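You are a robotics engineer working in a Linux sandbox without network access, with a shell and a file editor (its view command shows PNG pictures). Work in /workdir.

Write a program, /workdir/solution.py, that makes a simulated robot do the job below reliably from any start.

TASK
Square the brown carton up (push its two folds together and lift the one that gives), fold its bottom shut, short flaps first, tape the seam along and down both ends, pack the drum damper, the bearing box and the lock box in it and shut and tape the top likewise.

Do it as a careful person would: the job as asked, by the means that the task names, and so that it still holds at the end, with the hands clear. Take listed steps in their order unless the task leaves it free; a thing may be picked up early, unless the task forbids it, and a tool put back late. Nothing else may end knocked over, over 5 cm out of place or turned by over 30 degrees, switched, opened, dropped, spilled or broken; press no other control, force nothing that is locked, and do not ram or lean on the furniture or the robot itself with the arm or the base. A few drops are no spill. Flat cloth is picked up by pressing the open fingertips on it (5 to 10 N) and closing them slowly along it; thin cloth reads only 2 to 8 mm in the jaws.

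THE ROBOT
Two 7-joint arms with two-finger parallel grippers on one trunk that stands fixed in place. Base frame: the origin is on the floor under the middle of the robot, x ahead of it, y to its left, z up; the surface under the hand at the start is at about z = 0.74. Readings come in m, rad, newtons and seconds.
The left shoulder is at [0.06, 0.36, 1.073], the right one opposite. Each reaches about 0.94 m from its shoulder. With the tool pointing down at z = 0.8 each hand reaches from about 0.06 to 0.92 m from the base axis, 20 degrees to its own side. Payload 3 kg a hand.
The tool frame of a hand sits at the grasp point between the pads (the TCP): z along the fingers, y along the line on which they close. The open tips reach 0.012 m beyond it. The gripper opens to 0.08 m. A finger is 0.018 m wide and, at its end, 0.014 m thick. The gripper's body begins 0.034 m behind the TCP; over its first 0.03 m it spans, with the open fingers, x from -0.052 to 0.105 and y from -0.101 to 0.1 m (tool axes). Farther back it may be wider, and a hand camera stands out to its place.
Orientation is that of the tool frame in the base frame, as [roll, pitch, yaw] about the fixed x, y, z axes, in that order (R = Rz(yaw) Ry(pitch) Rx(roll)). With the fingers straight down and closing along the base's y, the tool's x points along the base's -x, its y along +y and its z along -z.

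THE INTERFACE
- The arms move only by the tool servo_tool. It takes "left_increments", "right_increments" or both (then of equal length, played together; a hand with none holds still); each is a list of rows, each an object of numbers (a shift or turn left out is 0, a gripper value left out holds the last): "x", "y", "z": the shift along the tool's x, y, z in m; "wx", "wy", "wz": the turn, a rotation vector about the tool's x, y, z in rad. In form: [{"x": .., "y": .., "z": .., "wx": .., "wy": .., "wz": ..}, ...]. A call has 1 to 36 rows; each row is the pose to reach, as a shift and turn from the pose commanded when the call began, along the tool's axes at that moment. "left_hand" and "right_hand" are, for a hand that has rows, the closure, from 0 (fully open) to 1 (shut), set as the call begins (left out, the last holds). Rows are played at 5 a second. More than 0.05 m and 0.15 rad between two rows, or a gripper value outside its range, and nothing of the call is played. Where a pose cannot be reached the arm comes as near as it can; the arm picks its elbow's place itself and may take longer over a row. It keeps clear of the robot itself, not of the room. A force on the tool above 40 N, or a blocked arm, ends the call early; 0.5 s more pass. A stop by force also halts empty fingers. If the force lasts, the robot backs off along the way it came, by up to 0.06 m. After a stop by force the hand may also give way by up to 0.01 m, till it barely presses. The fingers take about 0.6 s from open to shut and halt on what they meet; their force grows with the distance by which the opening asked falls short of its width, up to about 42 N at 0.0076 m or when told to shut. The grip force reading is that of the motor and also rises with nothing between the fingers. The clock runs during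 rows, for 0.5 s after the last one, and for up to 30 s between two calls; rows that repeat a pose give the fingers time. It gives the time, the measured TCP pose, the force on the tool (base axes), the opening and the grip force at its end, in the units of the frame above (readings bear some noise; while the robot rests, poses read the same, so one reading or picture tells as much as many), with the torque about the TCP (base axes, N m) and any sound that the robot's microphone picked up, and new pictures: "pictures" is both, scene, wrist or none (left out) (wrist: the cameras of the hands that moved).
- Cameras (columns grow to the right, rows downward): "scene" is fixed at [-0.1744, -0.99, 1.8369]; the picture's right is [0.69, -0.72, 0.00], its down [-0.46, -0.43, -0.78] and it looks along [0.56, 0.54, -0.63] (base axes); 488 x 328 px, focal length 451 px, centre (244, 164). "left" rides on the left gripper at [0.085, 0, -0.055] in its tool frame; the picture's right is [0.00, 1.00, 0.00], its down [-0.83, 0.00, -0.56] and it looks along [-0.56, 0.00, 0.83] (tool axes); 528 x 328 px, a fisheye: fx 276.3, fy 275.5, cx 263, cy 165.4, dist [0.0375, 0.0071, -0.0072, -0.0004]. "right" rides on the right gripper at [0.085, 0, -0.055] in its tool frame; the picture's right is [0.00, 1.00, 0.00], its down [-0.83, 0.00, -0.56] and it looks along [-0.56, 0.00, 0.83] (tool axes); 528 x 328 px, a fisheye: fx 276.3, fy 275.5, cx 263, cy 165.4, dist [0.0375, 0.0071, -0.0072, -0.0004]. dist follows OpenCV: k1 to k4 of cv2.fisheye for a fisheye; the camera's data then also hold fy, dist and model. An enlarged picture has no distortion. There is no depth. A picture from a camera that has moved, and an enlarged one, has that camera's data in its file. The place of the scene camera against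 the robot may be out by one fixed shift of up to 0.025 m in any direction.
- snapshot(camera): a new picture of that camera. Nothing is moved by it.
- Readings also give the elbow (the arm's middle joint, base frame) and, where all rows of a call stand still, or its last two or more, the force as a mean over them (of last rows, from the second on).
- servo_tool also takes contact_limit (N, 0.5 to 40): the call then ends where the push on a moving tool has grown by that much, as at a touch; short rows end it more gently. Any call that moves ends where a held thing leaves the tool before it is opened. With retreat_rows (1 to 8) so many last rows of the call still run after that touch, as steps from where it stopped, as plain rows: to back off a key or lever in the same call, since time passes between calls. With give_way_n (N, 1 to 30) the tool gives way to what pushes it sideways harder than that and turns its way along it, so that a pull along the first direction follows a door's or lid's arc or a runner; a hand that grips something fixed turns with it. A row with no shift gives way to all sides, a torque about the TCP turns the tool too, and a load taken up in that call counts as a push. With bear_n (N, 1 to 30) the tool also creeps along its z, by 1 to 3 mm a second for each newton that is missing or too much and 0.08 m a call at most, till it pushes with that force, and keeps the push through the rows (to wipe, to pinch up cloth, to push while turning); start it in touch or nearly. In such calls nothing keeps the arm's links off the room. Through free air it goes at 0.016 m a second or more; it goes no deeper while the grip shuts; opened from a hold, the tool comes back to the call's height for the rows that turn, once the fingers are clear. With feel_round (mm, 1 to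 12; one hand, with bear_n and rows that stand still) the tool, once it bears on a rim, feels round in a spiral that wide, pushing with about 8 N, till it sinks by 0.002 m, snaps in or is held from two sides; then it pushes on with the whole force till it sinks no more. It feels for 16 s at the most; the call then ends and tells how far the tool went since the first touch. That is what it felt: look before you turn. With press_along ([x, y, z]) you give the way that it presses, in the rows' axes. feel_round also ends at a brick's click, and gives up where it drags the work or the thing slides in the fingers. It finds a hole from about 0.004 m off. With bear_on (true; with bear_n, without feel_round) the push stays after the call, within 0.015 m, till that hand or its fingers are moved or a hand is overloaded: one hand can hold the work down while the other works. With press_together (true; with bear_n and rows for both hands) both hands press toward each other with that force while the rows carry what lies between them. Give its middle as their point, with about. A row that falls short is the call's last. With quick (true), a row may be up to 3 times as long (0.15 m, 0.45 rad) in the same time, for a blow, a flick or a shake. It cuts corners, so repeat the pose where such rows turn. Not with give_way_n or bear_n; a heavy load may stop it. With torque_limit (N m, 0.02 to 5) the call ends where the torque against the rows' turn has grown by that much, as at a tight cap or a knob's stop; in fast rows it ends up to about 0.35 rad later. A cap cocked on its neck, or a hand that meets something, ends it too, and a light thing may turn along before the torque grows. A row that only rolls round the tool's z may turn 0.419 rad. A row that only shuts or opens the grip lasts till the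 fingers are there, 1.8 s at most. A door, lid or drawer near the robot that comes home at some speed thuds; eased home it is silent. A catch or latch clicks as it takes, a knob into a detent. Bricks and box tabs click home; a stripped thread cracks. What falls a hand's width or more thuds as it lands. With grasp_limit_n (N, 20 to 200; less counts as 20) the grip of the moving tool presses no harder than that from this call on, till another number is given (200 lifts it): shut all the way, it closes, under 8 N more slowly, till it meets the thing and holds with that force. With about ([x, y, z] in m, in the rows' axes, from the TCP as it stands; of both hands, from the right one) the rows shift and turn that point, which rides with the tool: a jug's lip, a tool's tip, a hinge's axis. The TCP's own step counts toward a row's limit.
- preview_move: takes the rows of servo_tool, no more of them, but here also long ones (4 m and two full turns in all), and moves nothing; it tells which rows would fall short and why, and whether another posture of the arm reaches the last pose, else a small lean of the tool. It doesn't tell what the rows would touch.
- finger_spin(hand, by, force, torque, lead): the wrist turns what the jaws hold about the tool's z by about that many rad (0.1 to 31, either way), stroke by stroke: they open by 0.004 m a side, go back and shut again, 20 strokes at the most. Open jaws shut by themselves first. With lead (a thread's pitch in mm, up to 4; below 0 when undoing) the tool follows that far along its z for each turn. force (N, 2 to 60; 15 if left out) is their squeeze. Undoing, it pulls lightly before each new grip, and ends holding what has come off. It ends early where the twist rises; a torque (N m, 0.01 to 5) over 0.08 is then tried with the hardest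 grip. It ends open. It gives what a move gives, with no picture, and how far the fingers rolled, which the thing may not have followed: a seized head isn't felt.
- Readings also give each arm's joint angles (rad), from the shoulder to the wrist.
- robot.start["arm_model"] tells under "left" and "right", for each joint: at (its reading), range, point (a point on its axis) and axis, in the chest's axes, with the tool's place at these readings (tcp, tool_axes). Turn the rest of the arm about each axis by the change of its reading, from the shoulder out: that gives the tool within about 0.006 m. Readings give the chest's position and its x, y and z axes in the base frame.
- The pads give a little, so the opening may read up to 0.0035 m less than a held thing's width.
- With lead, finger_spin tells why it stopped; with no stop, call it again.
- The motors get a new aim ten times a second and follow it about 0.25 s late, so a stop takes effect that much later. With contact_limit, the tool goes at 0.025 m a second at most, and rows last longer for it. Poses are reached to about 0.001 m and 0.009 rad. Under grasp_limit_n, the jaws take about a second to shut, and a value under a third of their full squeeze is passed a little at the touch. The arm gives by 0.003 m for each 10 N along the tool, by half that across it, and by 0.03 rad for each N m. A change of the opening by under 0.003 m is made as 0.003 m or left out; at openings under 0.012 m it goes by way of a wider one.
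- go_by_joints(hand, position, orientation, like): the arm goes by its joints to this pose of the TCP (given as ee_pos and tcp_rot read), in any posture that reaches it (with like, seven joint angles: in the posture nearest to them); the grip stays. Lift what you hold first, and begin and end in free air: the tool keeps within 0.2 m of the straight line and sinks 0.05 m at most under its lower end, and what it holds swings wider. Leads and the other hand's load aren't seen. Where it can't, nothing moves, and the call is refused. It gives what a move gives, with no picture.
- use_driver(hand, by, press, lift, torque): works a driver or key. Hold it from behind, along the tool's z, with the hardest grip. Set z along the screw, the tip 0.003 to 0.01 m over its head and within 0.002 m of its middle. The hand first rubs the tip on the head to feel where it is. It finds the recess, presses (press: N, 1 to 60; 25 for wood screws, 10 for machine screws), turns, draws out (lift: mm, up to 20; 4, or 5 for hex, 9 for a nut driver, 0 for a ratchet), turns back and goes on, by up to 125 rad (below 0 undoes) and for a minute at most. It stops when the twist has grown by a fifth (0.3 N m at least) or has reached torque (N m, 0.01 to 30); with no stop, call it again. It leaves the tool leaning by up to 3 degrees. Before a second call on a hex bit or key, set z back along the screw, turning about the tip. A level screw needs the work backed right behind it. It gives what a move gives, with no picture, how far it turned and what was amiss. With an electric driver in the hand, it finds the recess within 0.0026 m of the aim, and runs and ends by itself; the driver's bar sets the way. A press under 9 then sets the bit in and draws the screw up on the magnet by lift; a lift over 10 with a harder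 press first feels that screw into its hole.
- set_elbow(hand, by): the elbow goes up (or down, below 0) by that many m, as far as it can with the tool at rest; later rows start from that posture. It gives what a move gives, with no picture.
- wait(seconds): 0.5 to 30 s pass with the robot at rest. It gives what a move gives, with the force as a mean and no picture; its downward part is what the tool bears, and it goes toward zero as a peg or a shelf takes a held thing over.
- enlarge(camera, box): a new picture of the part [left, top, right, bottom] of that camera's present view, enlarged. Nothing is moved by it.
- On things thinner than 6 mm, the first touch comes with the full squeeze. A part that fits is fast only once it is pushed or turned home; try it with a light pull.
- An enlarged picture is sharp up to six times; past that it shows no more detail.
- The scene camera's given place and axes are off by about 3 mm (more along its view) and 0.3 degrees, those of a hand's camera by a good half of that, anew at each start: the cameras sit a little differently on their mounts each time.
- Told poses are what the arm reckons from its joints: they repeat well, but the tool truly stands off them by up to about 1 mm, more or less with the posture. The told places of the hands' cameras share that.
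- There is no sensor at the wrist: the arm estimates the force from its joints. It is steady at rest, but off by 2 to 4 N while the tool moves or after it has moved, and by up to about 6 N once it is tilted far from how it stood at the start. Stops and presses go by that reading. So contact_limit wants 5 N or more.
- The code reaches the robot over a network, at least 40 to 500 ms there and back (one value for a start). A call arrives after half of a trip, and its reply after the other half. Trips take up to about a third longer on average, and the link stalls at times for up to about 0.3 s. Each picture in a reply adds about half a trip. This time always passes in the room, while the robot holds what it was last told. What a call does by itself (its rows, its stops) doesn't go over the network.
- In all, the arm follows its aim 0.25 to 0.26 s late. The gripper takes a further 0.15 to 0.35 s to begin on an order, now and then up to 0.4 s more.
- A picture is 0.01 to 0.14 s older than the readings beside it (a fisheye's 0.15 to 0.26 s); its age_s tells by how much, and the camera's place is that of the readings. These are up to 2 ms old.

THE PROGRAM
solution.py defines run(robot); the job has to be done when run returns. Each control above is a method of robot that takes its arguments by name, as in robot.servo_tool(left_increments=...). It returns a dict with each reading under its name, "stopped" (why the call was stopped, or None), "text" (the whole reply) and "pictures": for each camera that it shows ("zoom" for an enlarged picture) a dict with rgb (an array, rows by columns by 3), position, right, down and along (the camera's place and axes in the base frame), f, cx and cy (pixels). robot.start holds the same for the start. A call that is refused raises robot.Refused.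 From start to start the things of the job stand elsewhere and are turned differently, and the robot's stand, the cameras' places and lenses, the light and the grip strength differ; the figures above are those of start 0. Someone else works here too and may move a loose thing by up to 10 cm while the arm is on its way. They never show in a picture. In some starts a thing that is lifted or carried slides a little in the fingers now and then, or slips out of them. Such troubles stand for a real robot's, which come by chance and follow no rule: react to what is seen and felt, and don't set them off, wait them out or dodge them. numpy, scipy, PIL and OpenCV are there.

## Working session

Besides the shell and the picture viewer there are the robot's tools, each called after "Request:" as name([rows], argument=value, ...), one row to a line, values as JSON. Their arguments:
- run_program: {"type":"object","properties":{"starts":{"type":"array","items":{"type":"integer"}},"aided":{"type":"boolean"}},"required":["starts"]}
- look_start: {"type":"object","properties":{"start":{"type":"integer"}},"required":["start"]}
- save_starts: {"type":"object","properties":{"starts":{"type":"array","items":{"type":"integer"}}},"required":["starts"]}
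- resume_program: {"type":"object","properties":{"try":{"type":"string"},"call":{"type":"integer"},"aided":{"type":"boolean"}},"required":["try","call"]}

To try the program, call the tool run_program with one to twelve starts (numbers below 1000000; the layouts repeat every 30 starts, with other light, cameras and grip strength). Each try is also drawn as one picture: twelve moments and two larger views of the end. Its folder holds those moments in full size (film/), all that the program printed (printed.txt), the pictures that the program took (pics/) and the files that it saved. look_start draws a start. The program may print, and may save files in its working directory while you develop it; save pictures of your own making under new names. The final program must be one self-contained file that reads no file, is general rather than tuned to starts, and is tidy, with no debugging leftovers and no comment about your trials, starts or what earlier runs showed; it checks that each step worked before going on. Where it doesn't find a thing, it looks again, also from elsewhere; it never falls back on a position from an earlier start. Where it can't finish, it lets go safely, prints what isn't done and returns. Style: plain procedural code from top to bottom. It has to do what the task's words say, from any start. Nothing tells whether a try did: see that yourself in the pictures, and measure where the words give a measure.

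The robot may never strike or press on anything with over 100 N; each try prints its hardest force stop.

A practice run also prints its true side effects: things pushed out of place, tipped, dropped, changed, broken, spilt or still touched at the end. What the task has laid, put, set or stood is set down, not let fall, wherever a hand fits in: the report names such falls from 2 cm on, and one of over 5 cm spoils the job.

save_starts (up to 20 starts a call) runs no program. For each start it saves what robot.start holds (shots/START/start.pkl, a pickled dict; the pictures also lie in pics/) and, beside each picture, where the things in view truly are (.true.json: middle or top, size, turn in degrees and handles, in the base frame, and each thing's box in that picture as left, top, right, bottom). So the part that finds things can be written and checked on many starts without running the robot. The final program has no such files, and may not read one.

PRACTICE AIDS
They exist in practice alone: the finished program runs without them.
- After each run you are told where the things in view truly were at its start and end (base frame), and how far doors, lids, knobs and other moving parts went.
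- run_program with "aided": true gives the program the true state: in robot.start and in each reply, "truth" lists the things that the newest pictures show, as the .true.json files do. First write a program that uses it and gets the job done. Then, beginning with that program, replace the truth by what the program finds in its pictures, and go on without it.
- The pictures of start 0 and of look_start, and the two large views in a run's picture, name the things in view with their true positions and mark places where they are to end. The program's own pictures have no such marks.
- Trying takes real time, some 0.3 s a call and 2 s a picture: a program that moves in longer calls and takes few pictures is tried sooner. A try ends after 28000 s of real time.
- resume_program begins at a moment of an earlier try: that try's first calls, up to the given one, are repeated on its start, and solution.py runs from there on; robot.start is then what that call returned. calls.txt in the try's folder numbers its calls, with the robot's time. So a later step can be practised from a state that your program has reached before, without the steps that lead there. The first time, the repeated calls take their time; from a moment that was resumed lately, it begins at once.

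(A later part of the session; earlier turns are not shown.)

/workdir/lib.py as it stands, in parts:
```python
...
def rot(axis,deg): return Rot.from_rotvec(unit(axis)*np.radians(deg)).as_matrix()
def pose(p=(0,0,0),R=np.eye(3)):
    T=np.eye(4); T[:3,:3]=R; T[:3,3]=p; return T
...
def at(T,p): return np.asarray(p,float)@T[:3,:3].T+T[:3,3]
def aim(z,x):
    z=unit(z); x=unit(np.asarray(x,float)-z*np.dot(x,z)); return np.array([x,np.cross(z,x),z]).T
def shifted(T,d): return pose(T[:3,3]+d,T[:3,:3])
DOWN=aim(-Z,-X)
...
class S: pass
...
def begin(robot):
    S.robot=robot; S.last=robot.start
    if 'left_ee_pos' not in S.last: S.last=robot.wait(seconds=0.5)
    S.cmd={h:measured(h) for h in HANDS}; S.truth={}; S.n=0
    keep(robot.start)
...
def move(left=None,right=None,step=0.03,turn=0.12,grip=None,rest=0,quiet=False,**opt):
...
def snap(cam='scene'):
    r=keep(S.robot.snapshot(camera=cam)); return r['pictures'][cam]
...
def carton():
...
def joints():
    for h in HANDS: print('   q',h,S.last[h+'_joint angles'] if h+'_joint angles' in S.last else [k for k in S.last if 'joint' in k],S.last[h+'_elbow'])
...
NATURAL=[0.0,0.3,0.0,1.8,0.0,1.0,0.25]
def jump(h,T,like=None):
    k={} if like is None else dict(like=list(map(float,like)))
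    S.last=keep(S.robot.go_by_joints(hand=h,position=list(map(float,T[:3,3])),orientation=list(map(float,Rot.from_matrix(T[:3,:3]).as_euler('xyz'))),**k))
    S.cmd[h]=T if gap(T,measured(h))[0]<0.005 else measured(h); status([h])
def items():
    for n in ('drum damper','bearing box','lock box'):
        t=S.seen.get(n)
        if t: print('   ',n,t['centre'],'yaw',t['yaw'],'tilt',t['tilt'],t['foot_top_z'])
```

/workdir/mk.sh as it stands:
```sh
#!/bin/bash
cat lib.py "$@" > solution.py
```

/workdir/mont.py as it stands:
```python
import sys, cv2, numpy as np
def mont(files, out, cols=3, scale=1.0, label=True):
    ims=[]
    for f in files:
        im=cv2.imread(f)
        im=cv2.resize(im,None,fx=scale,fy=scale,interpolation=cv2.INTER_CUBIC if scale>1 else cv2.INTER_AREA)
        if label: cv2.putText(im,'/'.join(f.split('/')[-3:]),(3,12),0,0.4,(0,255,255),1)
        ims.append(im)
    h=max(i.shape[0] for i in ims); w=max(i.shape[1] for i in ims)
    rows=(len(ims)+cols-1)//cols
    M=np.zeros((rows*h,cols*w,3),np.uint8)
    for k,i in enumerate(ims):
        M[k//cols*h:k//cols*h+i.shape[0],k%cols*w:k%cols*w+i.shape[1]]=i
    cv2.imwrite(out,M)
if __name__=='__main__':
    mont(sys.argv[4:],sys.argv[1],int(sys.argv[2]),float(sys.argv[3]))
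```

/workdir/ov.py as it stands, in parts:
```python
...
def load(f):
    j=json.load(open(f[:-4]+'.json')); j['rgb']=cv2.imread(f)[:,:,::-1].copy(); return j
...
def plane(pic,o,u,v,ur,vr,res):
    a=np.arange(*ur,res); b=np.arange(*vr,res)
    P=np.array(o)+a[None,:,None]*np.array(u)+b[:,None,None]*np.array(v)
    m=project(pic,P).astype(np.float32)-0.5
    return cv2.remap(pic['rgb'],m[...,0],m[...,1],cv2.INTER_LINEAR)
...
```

```bash
cd /workdir && ls runs/031_start0 runs/031_start0/pics | tr '\n' ' '; python3 - <<'E'
import json,glob,numpy as np,cv2
from ov import *
tiles=[]
for s in [0,1,2,4,5,6,7,8,9,10,11,12]:
    out=None
    ims=[]
    for cam in ('left','right'):
        pic=load(sorted(glob.glob(f'runs/031_start{s}/pics/*_{cam}.png'))[-1])
        ims.append(plane(pic,(0,0,0.74),-Y,-X,(-0.7,0.9),(-1.1,-0.45),0.004))
    im=ims[0].copy(); im[:,195:]=ims[1][:,195:]
    for x in (0.5,0.6,0.9): cv2.line(im,(0,int((1.1-x)/0.004)),(999,int((1.1-x)/0.004)),(255,255,0),1)
    for y in (0.4,0.2,0,-0.4): cv2.line(im,(int((0.7-y)/0.004),0),(int((0.7-y)/0.004),999),(0,255,255),1)
    cv2.putText(im,str(s),(5,15),0,0.5,(0,255,255))
    tiles.append(im[:162,:400])
cv2.imwrite('v/a.png',np.vstack([np.hstack(tiles[i:i+3]) for i in range(0,12,3)])[:,:,::-1])
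E
```

```text
runs/031_start0: calls.txt film film.png pics printed.txt solution.py truth.json  runs/031_start0/pics: 000_left.json 000_left.png 000_right.json 000_right.png 000_scene.json 000_scene.png 001_left.json 001_left.png 001_right.json 001_right.png 001_scene.json 001_scene.png 
```

View /workdir/v/a.png

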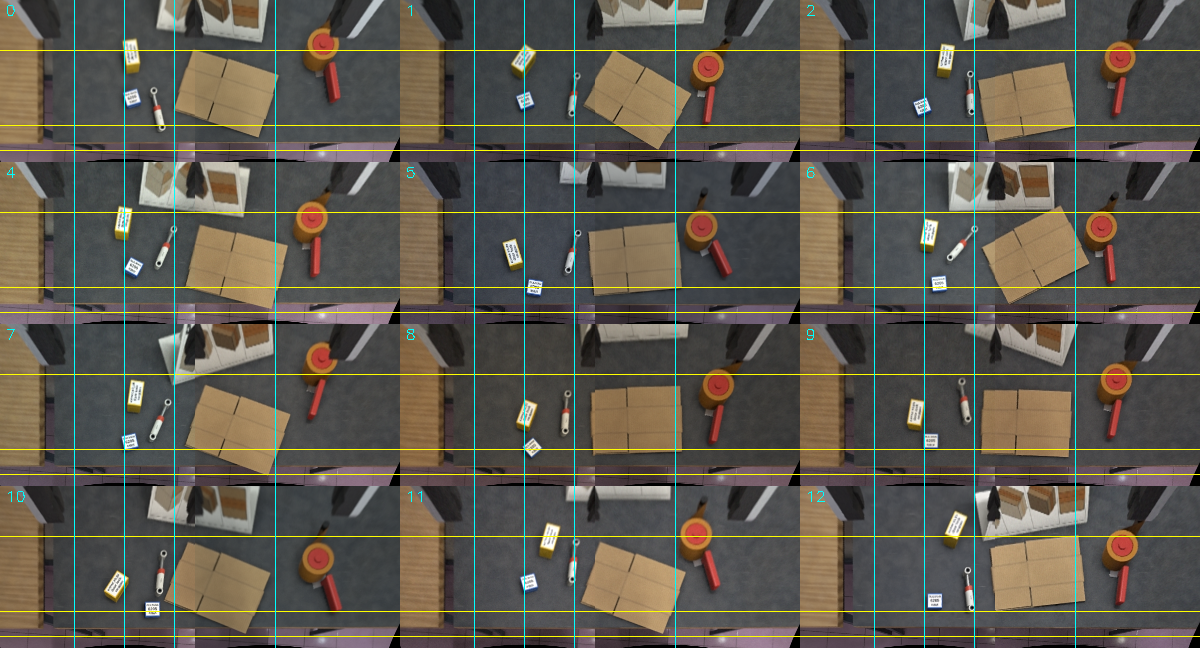

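```bash
cd /workdir
python3 mont.py v/a.png 2 1.3 runs/031_start9/pics/001_left.png runs/031_start9/pics/001_right.png shots/19/pics/000_left.png shots/19/pics/000_scene.png
```

```text
(no output)
```

View /workdir/v/a.png

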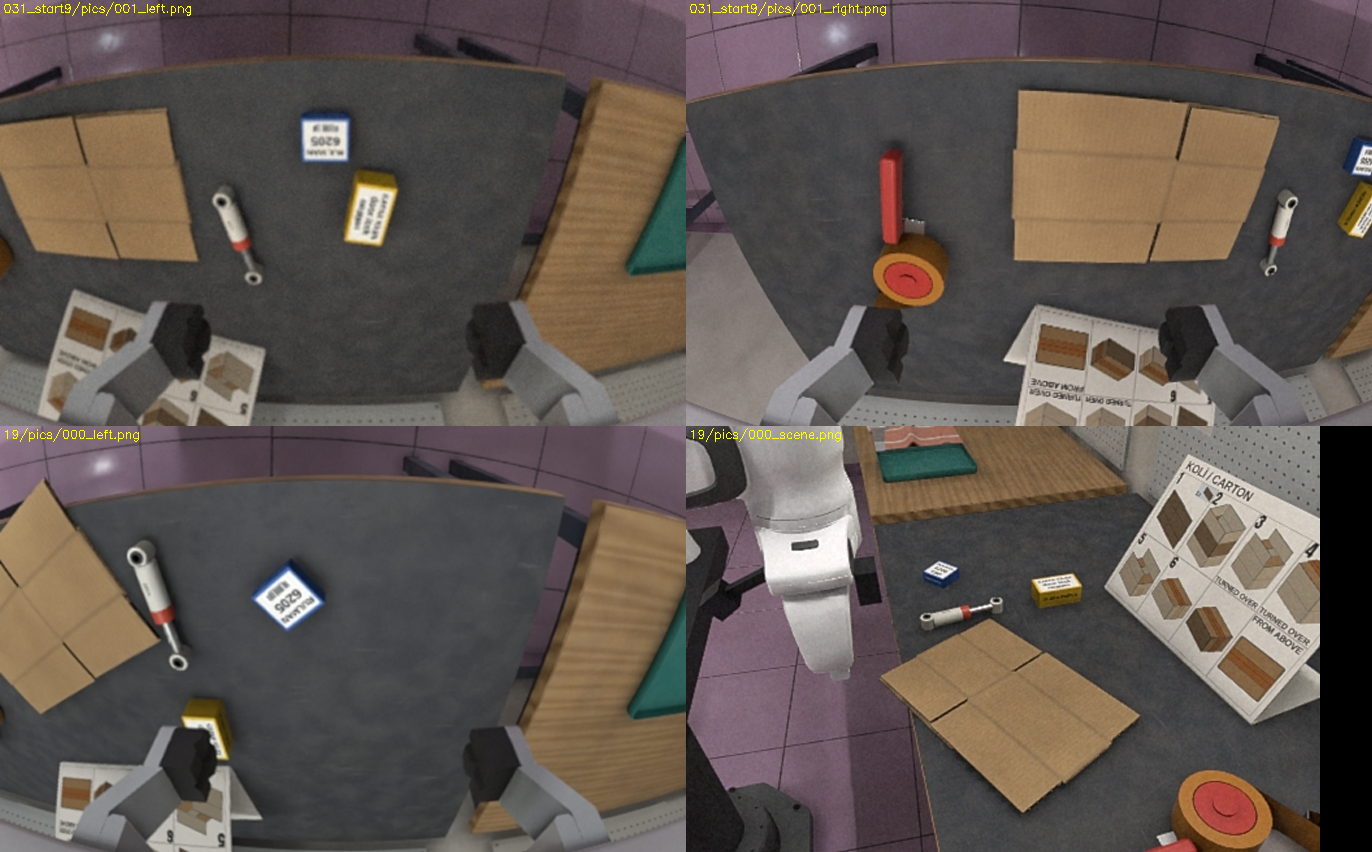

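```bash
cd /workdir && cat > e16.py <<'E'
def tilted(yaw,tau):
    # camera toward the heading, wrist leaning back
    return rot(Z,yaw)@rot(Y,-tau)@aim(-Z,X)
def run(robot):
    begin(robot); S.scene=snap(); C=carton(); c=C[:3,3]
    jump('right',pose([0.60,-0.35,1.05],rot(Z,0)@DOWN),NATURAL)
    jump('left',pose([0.62,0.15,1.03],DOWN),NATURAL)
    T=pose([0.797,0.063,0.753],rot(Z,2))@pose([-0.025,0,0.002],DOWN)
    move(left=[shifted(T,[0,0,0.1]),T],grip={'left':0.3},rest=1,quiet=True); move(grip={'left':1},rest=4,quiet=True)
    P=pose([0.72,0.33,0.7555],DOWN)
    move(left=[shifted(T,[0,0.02,0.07]),shifted(P,[0,0,0.07]),P],rest=2,quiet=True); move(grip={'left':0.4},rest=3,quiet=True)
    move(left=shifted(P,[-0.1,-0.1,0.25]),pictures='wrist',quiet=True); items()
    F=pose([*c[:2],0.843],rot(Z,np.degrees(np.arctan2(-C[1,0],-C[0,0]))))
    Pn=pose([0,-0.077,0.064],DOWN); G=pose([0.68,-0.085,0.843])
    move(right=[shifted(F@Pn,[0,0,0.06]),F@Pn],grip={'right':0.5},rest=1,quiet=True); move(grip={'right':1},rest=4,quiet=True)
    move(right=G@Pn,step=0.01,rest=1,quiet=True); move(grip={'right':0.5},rest=3,quiet=True)
    move(right=shifted(G@Pn,[0,0,0.06]),pictures='scene',quiet=True); C=carton()
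    F=pose([*C[:2,3],0.843],rot(Z,np.degrees(np.arctan2(-C[1,0],-C[0,0]))))
    def tip(s,phi,r=0.052,t=12):
        a=np.radians(phi); o=s*Y; t=np.radians(t)
        R=aim(-Z*np.cos(t)-o*np.sin(t),o); d=o*np.sin(a)+Z*np.cos(a); n=-o*np.cos(a)+Z*np.sin(a)
        return F@pose(o*0.075+d*r+n*0.008*abs(n@R[:,0]),R)@pose([0,0,-0.012])
    def both(angs,**k): return dict(left=[tip(1,a,**k) for a in angs],right=[tip(-1,a,**k) for a in angs])
    move(left=[shifted(tip(1,-12),[0,0.04,0.08]),shifted(tip(1,-12),[0,0,0.05]),tip(1,-12)],right=[shifted(tip(-1,-12),[0,-0.04,0.08]),shifted(tip(-1,-12),[0,0,0.05]),tip(-1,-12)],grip={'left':0.2,'right':0.2},turn=0.14,rest=1,pictures='scene'); carton()
    for angs in ((0,15,30,45),(60,75,90),(105,120),(130,)):
        ok=move(**both(angs),step=0.008,rest=2,pictures='scene'); carton()
        if not ok: break
    move(**both((110,90,70,55)),step=0.012,rest=1,pictures='scene'); carton()
    move(left=shifted(S.cmd['left'],[0,0.05,0.1]),right=[shifted(S.cmd['right'],[0,0,0.1]),shifted(S.cmd['right'],[-0.1,-0.2,0.15])],pictures='scene',quiet=True); C=carton()
    F=pose([*C[:2,3],0.843],rot(Z,np.degrees(np.arctan2(-C[1,0],-C[0,0]))))
    def pack(name,yaw,g,tau,width,place,flip,lean=0):
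        t=S.truth[name]; B=pose([*t['centre'][:2],0.74],rot(Z,yaw))
        T=pose(at(B,g),tilted(yaw,tau))
        jump('left',pose([0.6,0.25,1.0],tilted(0,15)),[0,0.3,0,1.8,0,0.8,-2.9])
        move(left=[shifted(T,[0,0,0.12]),shifted(T,[0,0,0.04]),T],grip={'left':1-(width+0.02)/0.08},rest=2); joints()
        move(grip={'left':1},rest=4)
        P=F@pose([*place,-0.029],rot(Y,-lean)@(DOWN if flip else aim(-Z,X)))
        mid=pose([0.62,0.17,1.0],rot(Z,-90 if flip else 180)@DOWN)
        move(left=[shifted(T,[0,0,0.08]),mid,shifted(P,[0,0,0.185]),shifted(P,[0,0,0.04])],turn=0.14,rest=1,pictures='scene'); items(); carton()
        move(left=P,step=0.006,rest=2,pictures='scene'); items(); carton()
        move(grip={'left':1-(width+0.008)/0.08},rest=4,pictures='both'); items()
        move(left=[shifted(P,[0,0,0.16])],pictures='both'); items(); carton()
    pack('drum damper',0,[-0.035,0,0.015],28,0.026,(-0.04,-0.024),False)
    pack('bearing box',39,[-0.023,0,0.019],40,0.056,(0.04,0.016),True,5)
    pack('lock box',-16,[-0.036,0,0.029],40,0.05,(-0.042,0.018),False)
E
./mk.sh gun.py e16.py
```

```text
(no output)
```

Request:
resume_program(try="029_start3", call=129, aided=true)

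```text
start 3: the program ran to its end; ended at 527 s after 41 calls; force stops 0; side effects: drum damper was let fall 4 cm into its place; picture: runs/032_start3/film.png
truly, at the start (base frame, m): brown carton middle [0.672, -0.145, 0.742], turned -85.0 degrees; drum damper middle [0.797, 0.063, 0.753], turned 2.0 degrees; brown carton inside top [0.627, -0.149, 0.818], turned -85.0 degrees; bearing box middle [0.716, 0.176, 0.752], turned -51.0 degrees; lock box middle [0.905, 0.147, 0.759], turned -16.0 degrees; brown carton back bottom flap middle [0.597, -0.302, 0.751], turned to 0.0 degrees (shut 90.0, open 0.0); brown carton right bottom flap middle [0.604, -0.332, 0.744], turned to -0.0 degrees (shut 90.0, open 0.0); brown carton front bottom flap middle [0.583, -0.153, 0.742], turned to 0.0 degrees (shut 90.0, open 0.0); brown carton back wall middle [0.686, -0.294, 0.751], turned to 178.0 degrees (shut 90.0, open 0.0); brown carton left bottom flap middle [0.584, -0.123, 0.748], turned to 0.0 degrees (shut 90.0, open 0.0); brown carton right wall middle [0.689, -0.324, 0.744], turned to 2.0 degrees (shut 90.0, open 0.0); brown carton left wall middle [0.669, -0.115, 0.748], turned to 2.0 degrees (shut 90.0, open 0.0); brown carton back top flap middle [0.774, -0.285, 0.751], turned to 0.0 degrees (shut 90.0, open 0.0); brown carton right top flap middle [0.773, -0.316, 0.744], turned to -0.0 degrees (shut 90.0, open 0.0); brown carton left top flap middle [0.754, -0.107, 0.748], turned to 0.0 degrees (shut 90.0, open 0.0); brown carton front top flap middle [0.76, -0.136, 0.742], turned to 0.0 degrees (shut 90.0, open 0.0)
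truly, at the end (base frame, m): brown carton middle [0.674, -0.013, 0.792], turned 2.0 degrees; drum damper middle [0.667, -0.115, 0.761], turned 2.0 degrees; brown carton inside top [0.676, -0.089, 0.748], turned 2.0 degrees; bearing box middle [0.732, -0.069, 0.759], turned 92.0 degrees; lock box middle [0.648, -0.069, 0.766], turned 2.0 degrees; brown carton left top flap middle [0.572, -0.093, 0.877], turned to 0.1 degrees (shut 90.0, open 0.0); brown carton front top flap middle [0.673, 0.023, 0.856], turned to -70.4 degrees (shut 90.0, open 0.0); brown carton right top flap middle [0.786, -0.086, 0.877], turned to 0.0 degrees (shut 90.0, open 0.0); brown carton back top flap middle [0.685, -0.202, 0.856], turned to -70.5 degrees (shut 90.0, open 0.0); brown carton left wall middle [0.572, -0.093, 0.792], turned to 87.6 degrees (shut 90.0, open 0.0); brown carton back wall middle [0.684, -0.166, 0.792], turned to 92.4 degrees (shut 90.0, open 0.0); brown carton left bottom flap middle [0.61, -0.09, 0.745], turned to 89.7 degrees (shut 90.0, open 0.0); brown carton right wall middle [0.786, -0.086, 0.792], turned to 87.6 degrees (shut 90.0, open 0.0); brown carton front bottom flap middle [0.675, -0.051, 0.742], turned to 90.0 degrees (shut 90.0, open 0.0); brown carton back bottom flap middle [0.683, -0.128, 0.742], turned to 90.0 degrees (shut 90.0, open 0.0); brown carton right bottom flap middle [0.748, -0.089, 0.745], turned to 89.7 degrees (shut 90.0, open 0.0)
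truly, parts that move: brown carton back bottom flap turns from 90 (shut) to 0 (open) degrees: 0 at the start, 0 to 90.1 on the way, 90 at the end; brown carton right bottom flap turns from 90 (shut) to 0 (open) degrees: -0 at the start, -0 to 89.9 on the way, 89.7 at the end; brown carton front bottom flap turns from 90 (shut) to 0 (open) degrees: 0 at the start, 0 to 90.2 on the way, 90 at the end; brown carton back wall turns from 90 (shut) to 0 (open) degrees: 178 at the start, 92.4 to 178 on the way, 92.4 at the end; brown carton left bottom flap turns from 90 (shut) to 0 (open) degrees: 0 at the start, 0 to 89.9 on the way, 89.7 at the end; brown carton right wall turns from 90 (shut) to 0 (open) degrees: 2 at the start, 2 to 87.6 on the way, 87.6 at the end; brown carton left wall turns from 90 (shut) to 0 (open) degrees: 2 at the start, 2 to 87.6 on the way, 87.6 at the end; brown carton back top flap turns from 90 (shut) to 0 (open) degrees: 0 at the start, -131.6 to 0.2 on the way, -70.5 at the end
 0.8145] F[0.8, -2.3, -1.4] w0.0638  
    drum damper [0.666, -0.115, 0.761] yaw 2.0 tilt 0 [0.747, 0.774]
    bearing box [0.725, -0.07, 0.759] yaw 92.0 tilt 0 [0.747, 0.771]
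    lock box [0.905, 0.147, 0.759] yaw -16.0 tilt 0 [0.74, 0.778]
t497.8 l [0.7194, -0.0706, 0.9739] F[-0.8, -1.5, -1.5] w0.0638  
    drum damper [0.666, -0.115, 0.761] yaw 2.0 tilt 0 [0.747, 0.774]
    bearing box [0.725, -0.069, 0.759] yaw 92.0 tilt 0 [0.747, 0.771]
    lock box [0.905, 0.147, 0.759] yaw -16.0 tilt 0 [0.74, 0.778]
   C [0.678, -0.089, 0.7923] x [-0.999, -0.041, -0.0] z [-0.0, 0.0, 1.0] err 0.0019 bb=90 bt=-70 bw=92 fb=90 ft=-70 lb=90 lw=88 rb=90 rw=88
t503.8 l [0.5998, 0.2502, 0.9999] F[1.5, -2.0, -2.5] w0.0638  
t508.3 l [0.8706, 0.1567, 0.7693] F[0.3, 0.9, -2.3] w0.0699  
   q left [0.19, 1.201, 0.061, 1.241, -0.124, 0.005, -3.101] [0.3779, 0.2939, 1.1109]
   q right [-0.251, -0.021, 0.108, 2.178, 0.243, 1.03, -1.857] [0.135, -0.3701, 1.3911]
t510.8 l [0.8706, 0.1568, 0.7694] F[0.3, 0.9, -2.3] w0.049  
t517.3 l [0.6377, -0.0704, 0.8542] F[-0.9, -0.6, -1.7] w0.049  
    drum damper [0.666, -0.115, 0.761] yaw 2.0 tilt 0 [0.747, 0.774]
    bearing box [0.725, -0.069, 0.759] yaw 92.0 tilt 0 [0.747, 0.771]
    lock box [0.659, -0.07, 0.823] yaw 2.0 tilt 40 [0.779, 0.867]
   C [0.678, -0.089, 0.7923] x [-0.999, -0.041, 0.0] z [0.0, 0.0, 1.0] err 0.0019 bb=90 bt=-70 bw=92 fb=90 ft=-70 lb=90 lw=88 rb=90 rw=88
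t520.2 l [0.6376, -0.0709, 0.8178] F[-0.8, 0.5, 6.6] w0.0491  
    drum damper [0.667, -0.115, 0.761] yaw 2.0 tilt 0 [0.747, 0.774]
    bearing box [0.732, -0.069, 0.759] yaw 92.0 tilt 0 [0.747, 0.771]
    lock box [0.659, -0.07, 0.787] yaw 2.0 tilt 40 [0.743, 0.83]
   C [0.679, -0.0895, 0.7923] x [-0.999, -0.044, 0.0] z [0.0, -0.0, 1.0] err 0.0017 bb=90 bt=-70 bw=92 fb=90 ft=-77 lb=90 lw=88 rb=90 rw=88
t523.5 l [0.6375, -0.071, 0.818] F[1.2, -1.0, -0.1] w0.058  
    drum damper [0.667, -0.115, 0.761] yaw 2.0 tilt 0 [0.747, 0.774]
    bearing box [0.732, -0.069, 0.759] yaw 92.0 tilt 0 [0.747, 0.771]
    lock box [0.648, -0.069, 0.766] yaw 2.0 tilt 4 [0.743, 0.788]
t526.0 l [0.6373, -0.0706, 0.9734] F[1.0, -2.0, -3.1] w0.058  
    drum damper [0.667, -0.115, 0.761] yaw 2.0 tilt 0 [0.747, 0.774]
    bearing box [0.732, -0.069, 0.759] yaw 92.0 tilt 0 [0.747, 0.771]
    lock box [0.648, -0.069, 0.766] yaw 2.0 tilt 4 [0.743, 0.788]
   C [0.679, -0.0895, 0.7923] x [-0.999, -0.044, 0.0] z [0.0, -0.0, 1.0] err 0.0017 bb=90 bt=-70 bw=92 fb=90 ft=-70 lb=90 lw=88 rb=90 rw=88
```

```bash
cd /workdir; ls; cat mk.sh; cat lib.py; cat gun.py
```

```text
e1.py
e10.py
e11.py
e12.py
e13.py
e14.py
e15.py
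e16.py
e2.py
e3.py
e4.py
e5.py
e6.py
e7.py
e8.py
e9.py
gun.py
kin.py
lib.py
mk.sh
mont.py
ov.py
pics
runs
shots
solution.py
start0
t1.py
t2.py
v
#!/bin/bash
cat lib.py "$@" > solution.py
import numpy as np, cv2, json
from scipy.spatial.transform import Rotation as Rot
HANDS=('left','right')
X,Y,Z=np.eye(3)
def unit(v):
    v=np.asarray(v,float); return v/np.linalg.norm(v)
def rot(axis,deg): return Rot.from_rotvec(unit(axis)*np.radians(deg)).as_matrix()
def pose(p=(0,0,0),R=np.eye(3)):
    T=np.eye(4); T[:3,:3]=R; T[:3,3]=p; return T
def inv(T): return pose(-T[:3,:3].T@T[:3,3],T[:3,:3].T)
def at(T,p): return np.asarray(p,float)@T[:3,:3].T+T[:3,3]
def aim(z,x):
    z=unit(z); x=unit(np.asarray(x,float)-z*np.dot(x,z)); return np.array([x,np.cross(z,x),z]).T
def shifted(T,d): return pose(T[:3,3]+d,T[:3,:3])
DOWN=aim(-Z,-X)
def gap(A,B): return np.linalg.norm(A[:3,3]-B[:3,3]), Rot.from_matrix(A[:3,:3].T@B[:3,:3]).magnitude()
def blend(A,B,s):
    w=Rot.from_matrix(A[:3,:3].T@B[:3,:3]).as_rotvec()
    return pose(A[:3,3]+s*(B[:3,3]-A[:3,3]),A[:3,:3]@Rot.from_rotvec(s*w).as_matrix())
class S: pass
def measured(h): return pose(S.last[h+'_ee_pos'],Rot.from_euler('xyz',S.last[h+'_tcp_rot']).as_matrix())
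def force(h): return np.array(S.last[h+'_contact_force'])
def begin(robot):
    S.robot=robot; S.last=robot.start
    if 'left_ee_pos' not in S.last: S.last=robot.wait(seconds=0.5)
    S.cmd={h:measured(h) for h in HANDS}; S.truth={}; S.n=0
    keep(robot.start)
def keep(r):
    if r.get('truth'):
        t=r['truth']
        if isinstance(t,dict): t=t.get('things',t)
        S.seen={a['name']:a for a in t}; S.truth.update(S.seen)
    return r
def rows_of(A,path):
    out=[]
    for B in path:
        D=inv(A)@B; w=Rot.from_matrix(D[:3,:3]).as_rotvec()
        out.append(dict(zip(('x','y','z','wx','wy','wz'),map(float,[*D[:3,3],*w]))))
    return out
def move(left=None,right=None,step=0.03,turn=0.12,grip=None,rest=0,quiet=False,**opt):
    way={h:(w if isinstance(w,list) else [w]) for h,w in zip(HANDS,(left,right)) if w is not None}
    grip=grip or {}
    for h in grip: way.setdefault(h,[S.cmd[h]])
    n=max(map(len,way.values()))
    way={h:[S.cmd[h]]+w+[w[-1]]*(n-len(w)) for h,w in way.items()}
    path={h:[] for h in way}
    for i in range(n):
        k=max(1,*[int(np.ceil(max(d/step,a/turn)-1e-6)) for d,a in (gap(w[i],w[i+1]) for w in way.values())])
        for h,w in way.items(): path[h]+=[blend(w[i],w[i+1],(j+1)/k) for j in range(k)]
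    for h in path: path[h]+=[path[h][-1]]*rest
    total=len(next(iter(path.values())))
    for i in range(0,total,36):
        args={h+'_increments':rows_of(S.cmd[h],p[i:i+36]) for h,p in path.items()}
        args.update({h+'_hand':float(g) for h,g in grip.items()})
        S.last=keep(S.robot.servo_tool(**args,**opt))
        for h,p in path.items():
            S.cmd[h]=p[i:i+36][-1]
            d,a=gap(S.cmd[h],measured(h))
            if S.last['stopped'] or d>0.005+0.0006*np.linalg.norm(force(h)) or a>0.08 or 'bear_n' in opt or 'give_way_n' in opt:
                if not S.last['stopped']: print('  resync',h,round(d,4),round(a,3))
                S.cmd[h]=measured(h)
        if not quiet: status(path)
        extra=[l for l in S.last['text'].split('\n') if not l.startswith(('time','left_','right_','chest','left joints','right joints','stops so','stopped in'))]
        if extra and not quiet: print('   #',extra)
        if S.last['stopped'] or 'out of reach' in S.last['text']: return False
    return True
def status(hands=HANDS):
    r=S.last
    print('t%.1f'%r['time'],*[f"{h[0]} {np.round(r[h+'_ee_pos'],4).tolist()} F{r[h+'_contact_force']} w{r[h+'_gripper_width']}" for h in hands],r['stopped'] or '',r.get('sound',''))
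def snap(cam='scene'):
    r=keep(S.robot.snapshot(camera=cam)); return r['pictures'][cam]
def angles():
    print('   ',' '.join(n.replace('brown carton ','').replace(' ','_').replace('_flap','')+'=%.0f'%t['now'] for n,t in sorted(S.seen.items()) if 'now' in t and abs(t['now'])>0.5),'| in',[S.seen['brown carton inside'][k] for k in ('top','yaw')] if 'brown carton inside' in S.seen else None, [S.seen['brown carton'][k] for k in ('centre','yaw','tilt')] if 'brown carton' in S.seen else None)
def save(name,pic): cv2.imwrite(name+'.png',pic['rgb'][:,:,::-1])
CAMR=np.array([[0,1,0],[-.8275,0,-.5614],[-.5614,0,.8275]]).T
CAM=pose([0.085,0,-0.055],CAMR)
def looking(c,tgt,down):
    a=unit(np.array(tgt,float)-c); d=np.array(down,float); d=unit(d-a*(a@d))
    return pose(c,np.array([np.cross(d,a),d,a]).T)@inv(CAM)
def zoom(cam,P,half=60):
    pic=snap(cam); u,v=project(pic,P); h,w=pic['rgb'].shape[:2]
    u=np.clip(u,half*1.4,w-half*1.4); v=np.clip(v,half,h-half)
    return keep(S.robot.enlarge(camera=cam,box=[int(u-half*1.4),int(v-half),int(u+half*1.4),int(v+half)]))['pictures']['zoom']
def project(pic,P):
    d=(np.asarray(P,float)-pic['position'])@np.array([pic['right'],pic['down'],pic['along']]).T
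    if pic.get('model')=='fisheye':
        r=np.hypot(d[...,0],d[...,1]); t=np.arctan2(r,d[...,2]); k=pic['dist']
        s=t*(1+k[0]*t**2+k[1]*t**4+k[2]*t**6+k[3]*t**8)/np.maximum(r,1e-9)
    else: s=1/d[...,2]
    return np.stack([pic['cx']+pic['f']*d[...,0]*s,pic['cy']+pic.get('fy',pic['f'])*d[...,1]*s],-1)
def mid(cam,half=60):
    return keep(S.robot.enlarge(camera=cam,box=[int(264-half*1.4),164-half,int(264+half*1.4),164+half]))['pictures']['zoom']
def carton():
    P=[];Q=[]
    side={'front':(0,-.0765,.0505),'back':(0,.0765,.0505),'left':(.107,0,.047),'right':(-.107,0,.047)}
    for n,t in S.seen.items():
        w=n.split()
        if n=='brown carton': P.append((0,-.0765,0)); Q.append(t['centre'])
        elif n.endswith('wall'): P.append((*side[w[2]][:2],0)); Q.append(t['centre'])
        elif n.endswith('flap'): s=side[w[2]]; P.append((s[0],s[1],s[2]*(1 if w[3]=='top' else -1))); Q.append(t['pivot'])
    P=np.array(P);Q=np.array(Q)
    if len(P)<3: print('   carton not seen',len(P)); return None
    R=Rot.align_vectors(Q-Q.mean(0),P-P.mean(0))[0].as_matrix(); C=pose(Q.mean(0)-R@P.mean(0),R)
    print('   C',C[:3,3].round(4).tolist(),'x',C[:3,0].round(3).tolist(),'z',C[:3,2].round(3).tolist(),'err %.4f'%abs(at(C,P)-Q).max(),' '.join(''.join(a[0] for a in n.split()[2:4])+'=%.0f'%t['now'] for n,t in sorted(S.seen.items()) if 'now' in t and (abs(t['now'])>0.5 or 'wall' in n)))
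    return C
def joints():
    for h in HANDS: print('   q',h,S.last[h+'_joint angles'] if h+'_joint angles' in S.last else [k for k in S.last if 'joint' in k],S.last[h+'_elbow'])
SHOULDER={'left':np.array([0.06,0.36,1.073]),'right':np.array([0.06,-0.36,1.073])}
def stretch(h,T):
    s=at(inv(T),SHOULDER[h]); return np.hypot(np.hypot(s[0],s[1])-0.088,s[2]+0.21)
NATURAL=[0.0,0.3,0.0,1.8,0.0,1.0,0.25]
def jump(h,T,like=None):
    k={} if like is None else dict(like=list(map(float,like)))
    S.last=keep(S.robot.go_by_joints(hand=h,position=list(map(float,T[:3,3])),orientation=list(map(float,Rot.from_matrix(T[:3,:3]).as_euler('xyz'))),**k))
    S.cmd[h]=T if gap(T,measured(h))[0]<0.005 else measured(h); status([h])
def items():
    for n in ('drum damper','bearing box','lock box'):
        t=S.seen.get(n)
        if t: print('   ',n,t['centre'],'yaw',t['yaw'],'tilt',t['tilt'],t['foot_top_z'])
GRIP=pose([-0.043,-0.017,0.030],DOWN)       # tool in gun frame (origin on the table)
ROLLER=np.array([0.141,-0.0505,0.029])
def gun_tool(p,lean,B=np.eye(4)):
    R=rot(Y,-lean)@np.array([-Z,X,-Y]).T
    return B@pose(p,R)@pose(-ROLLER)@GRIP
def roller(): return (measured('right')@inv(GRIP)@pose(ROLLER))[:3,3]
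def gun_truth(F=np.eye(4)):
    g=S.seen.get('red tape gun')
    if g:
        T=inv(measured('right')); c=at(T,g['centre']); h=at(T,g['handles'][0])
        print('   gun in tool: centre',c.round(4),'handle',h.round(4), 'roller',at(inv(F),roller()).round(4),[t for n,t in S.seen.items() if 'tape' in n and 'gun' not in n])
def peek(P,half=45):
    pic=S.scene; u,v=project(pic,P); h,w=pic['rgb'].shape[:2]
    u=np.clip(u,half*1.4,w-half*1.4); v=np.clip(v,half,h-half)
    return keep(S.robot.enlarge(camera='scene',box=[int(u-half*1.4),int(v-half),int(u+half*1.4),int(v+half)]))['pictures']['zoom']
def real_roller(F):
    g=S.seen.get('red tape gun')
    if not g: return
    T=measured('right'); c=at(inv(T),g['centre']); h=at(inv(T),g['handles'][0]); d=h-c
    a=np.degrees(np.arctan2(d[1],d[0])-np.arctan2(-0.0177,0.0938))
    r=at(inv(F)@T@pose(R=rot(Z,a))@inv(GRIP),ROLLER)
    print('   turn in grip %.1f'%a,'roller',r.round(4),'told',at(inv(F),roller()).round(4))
```

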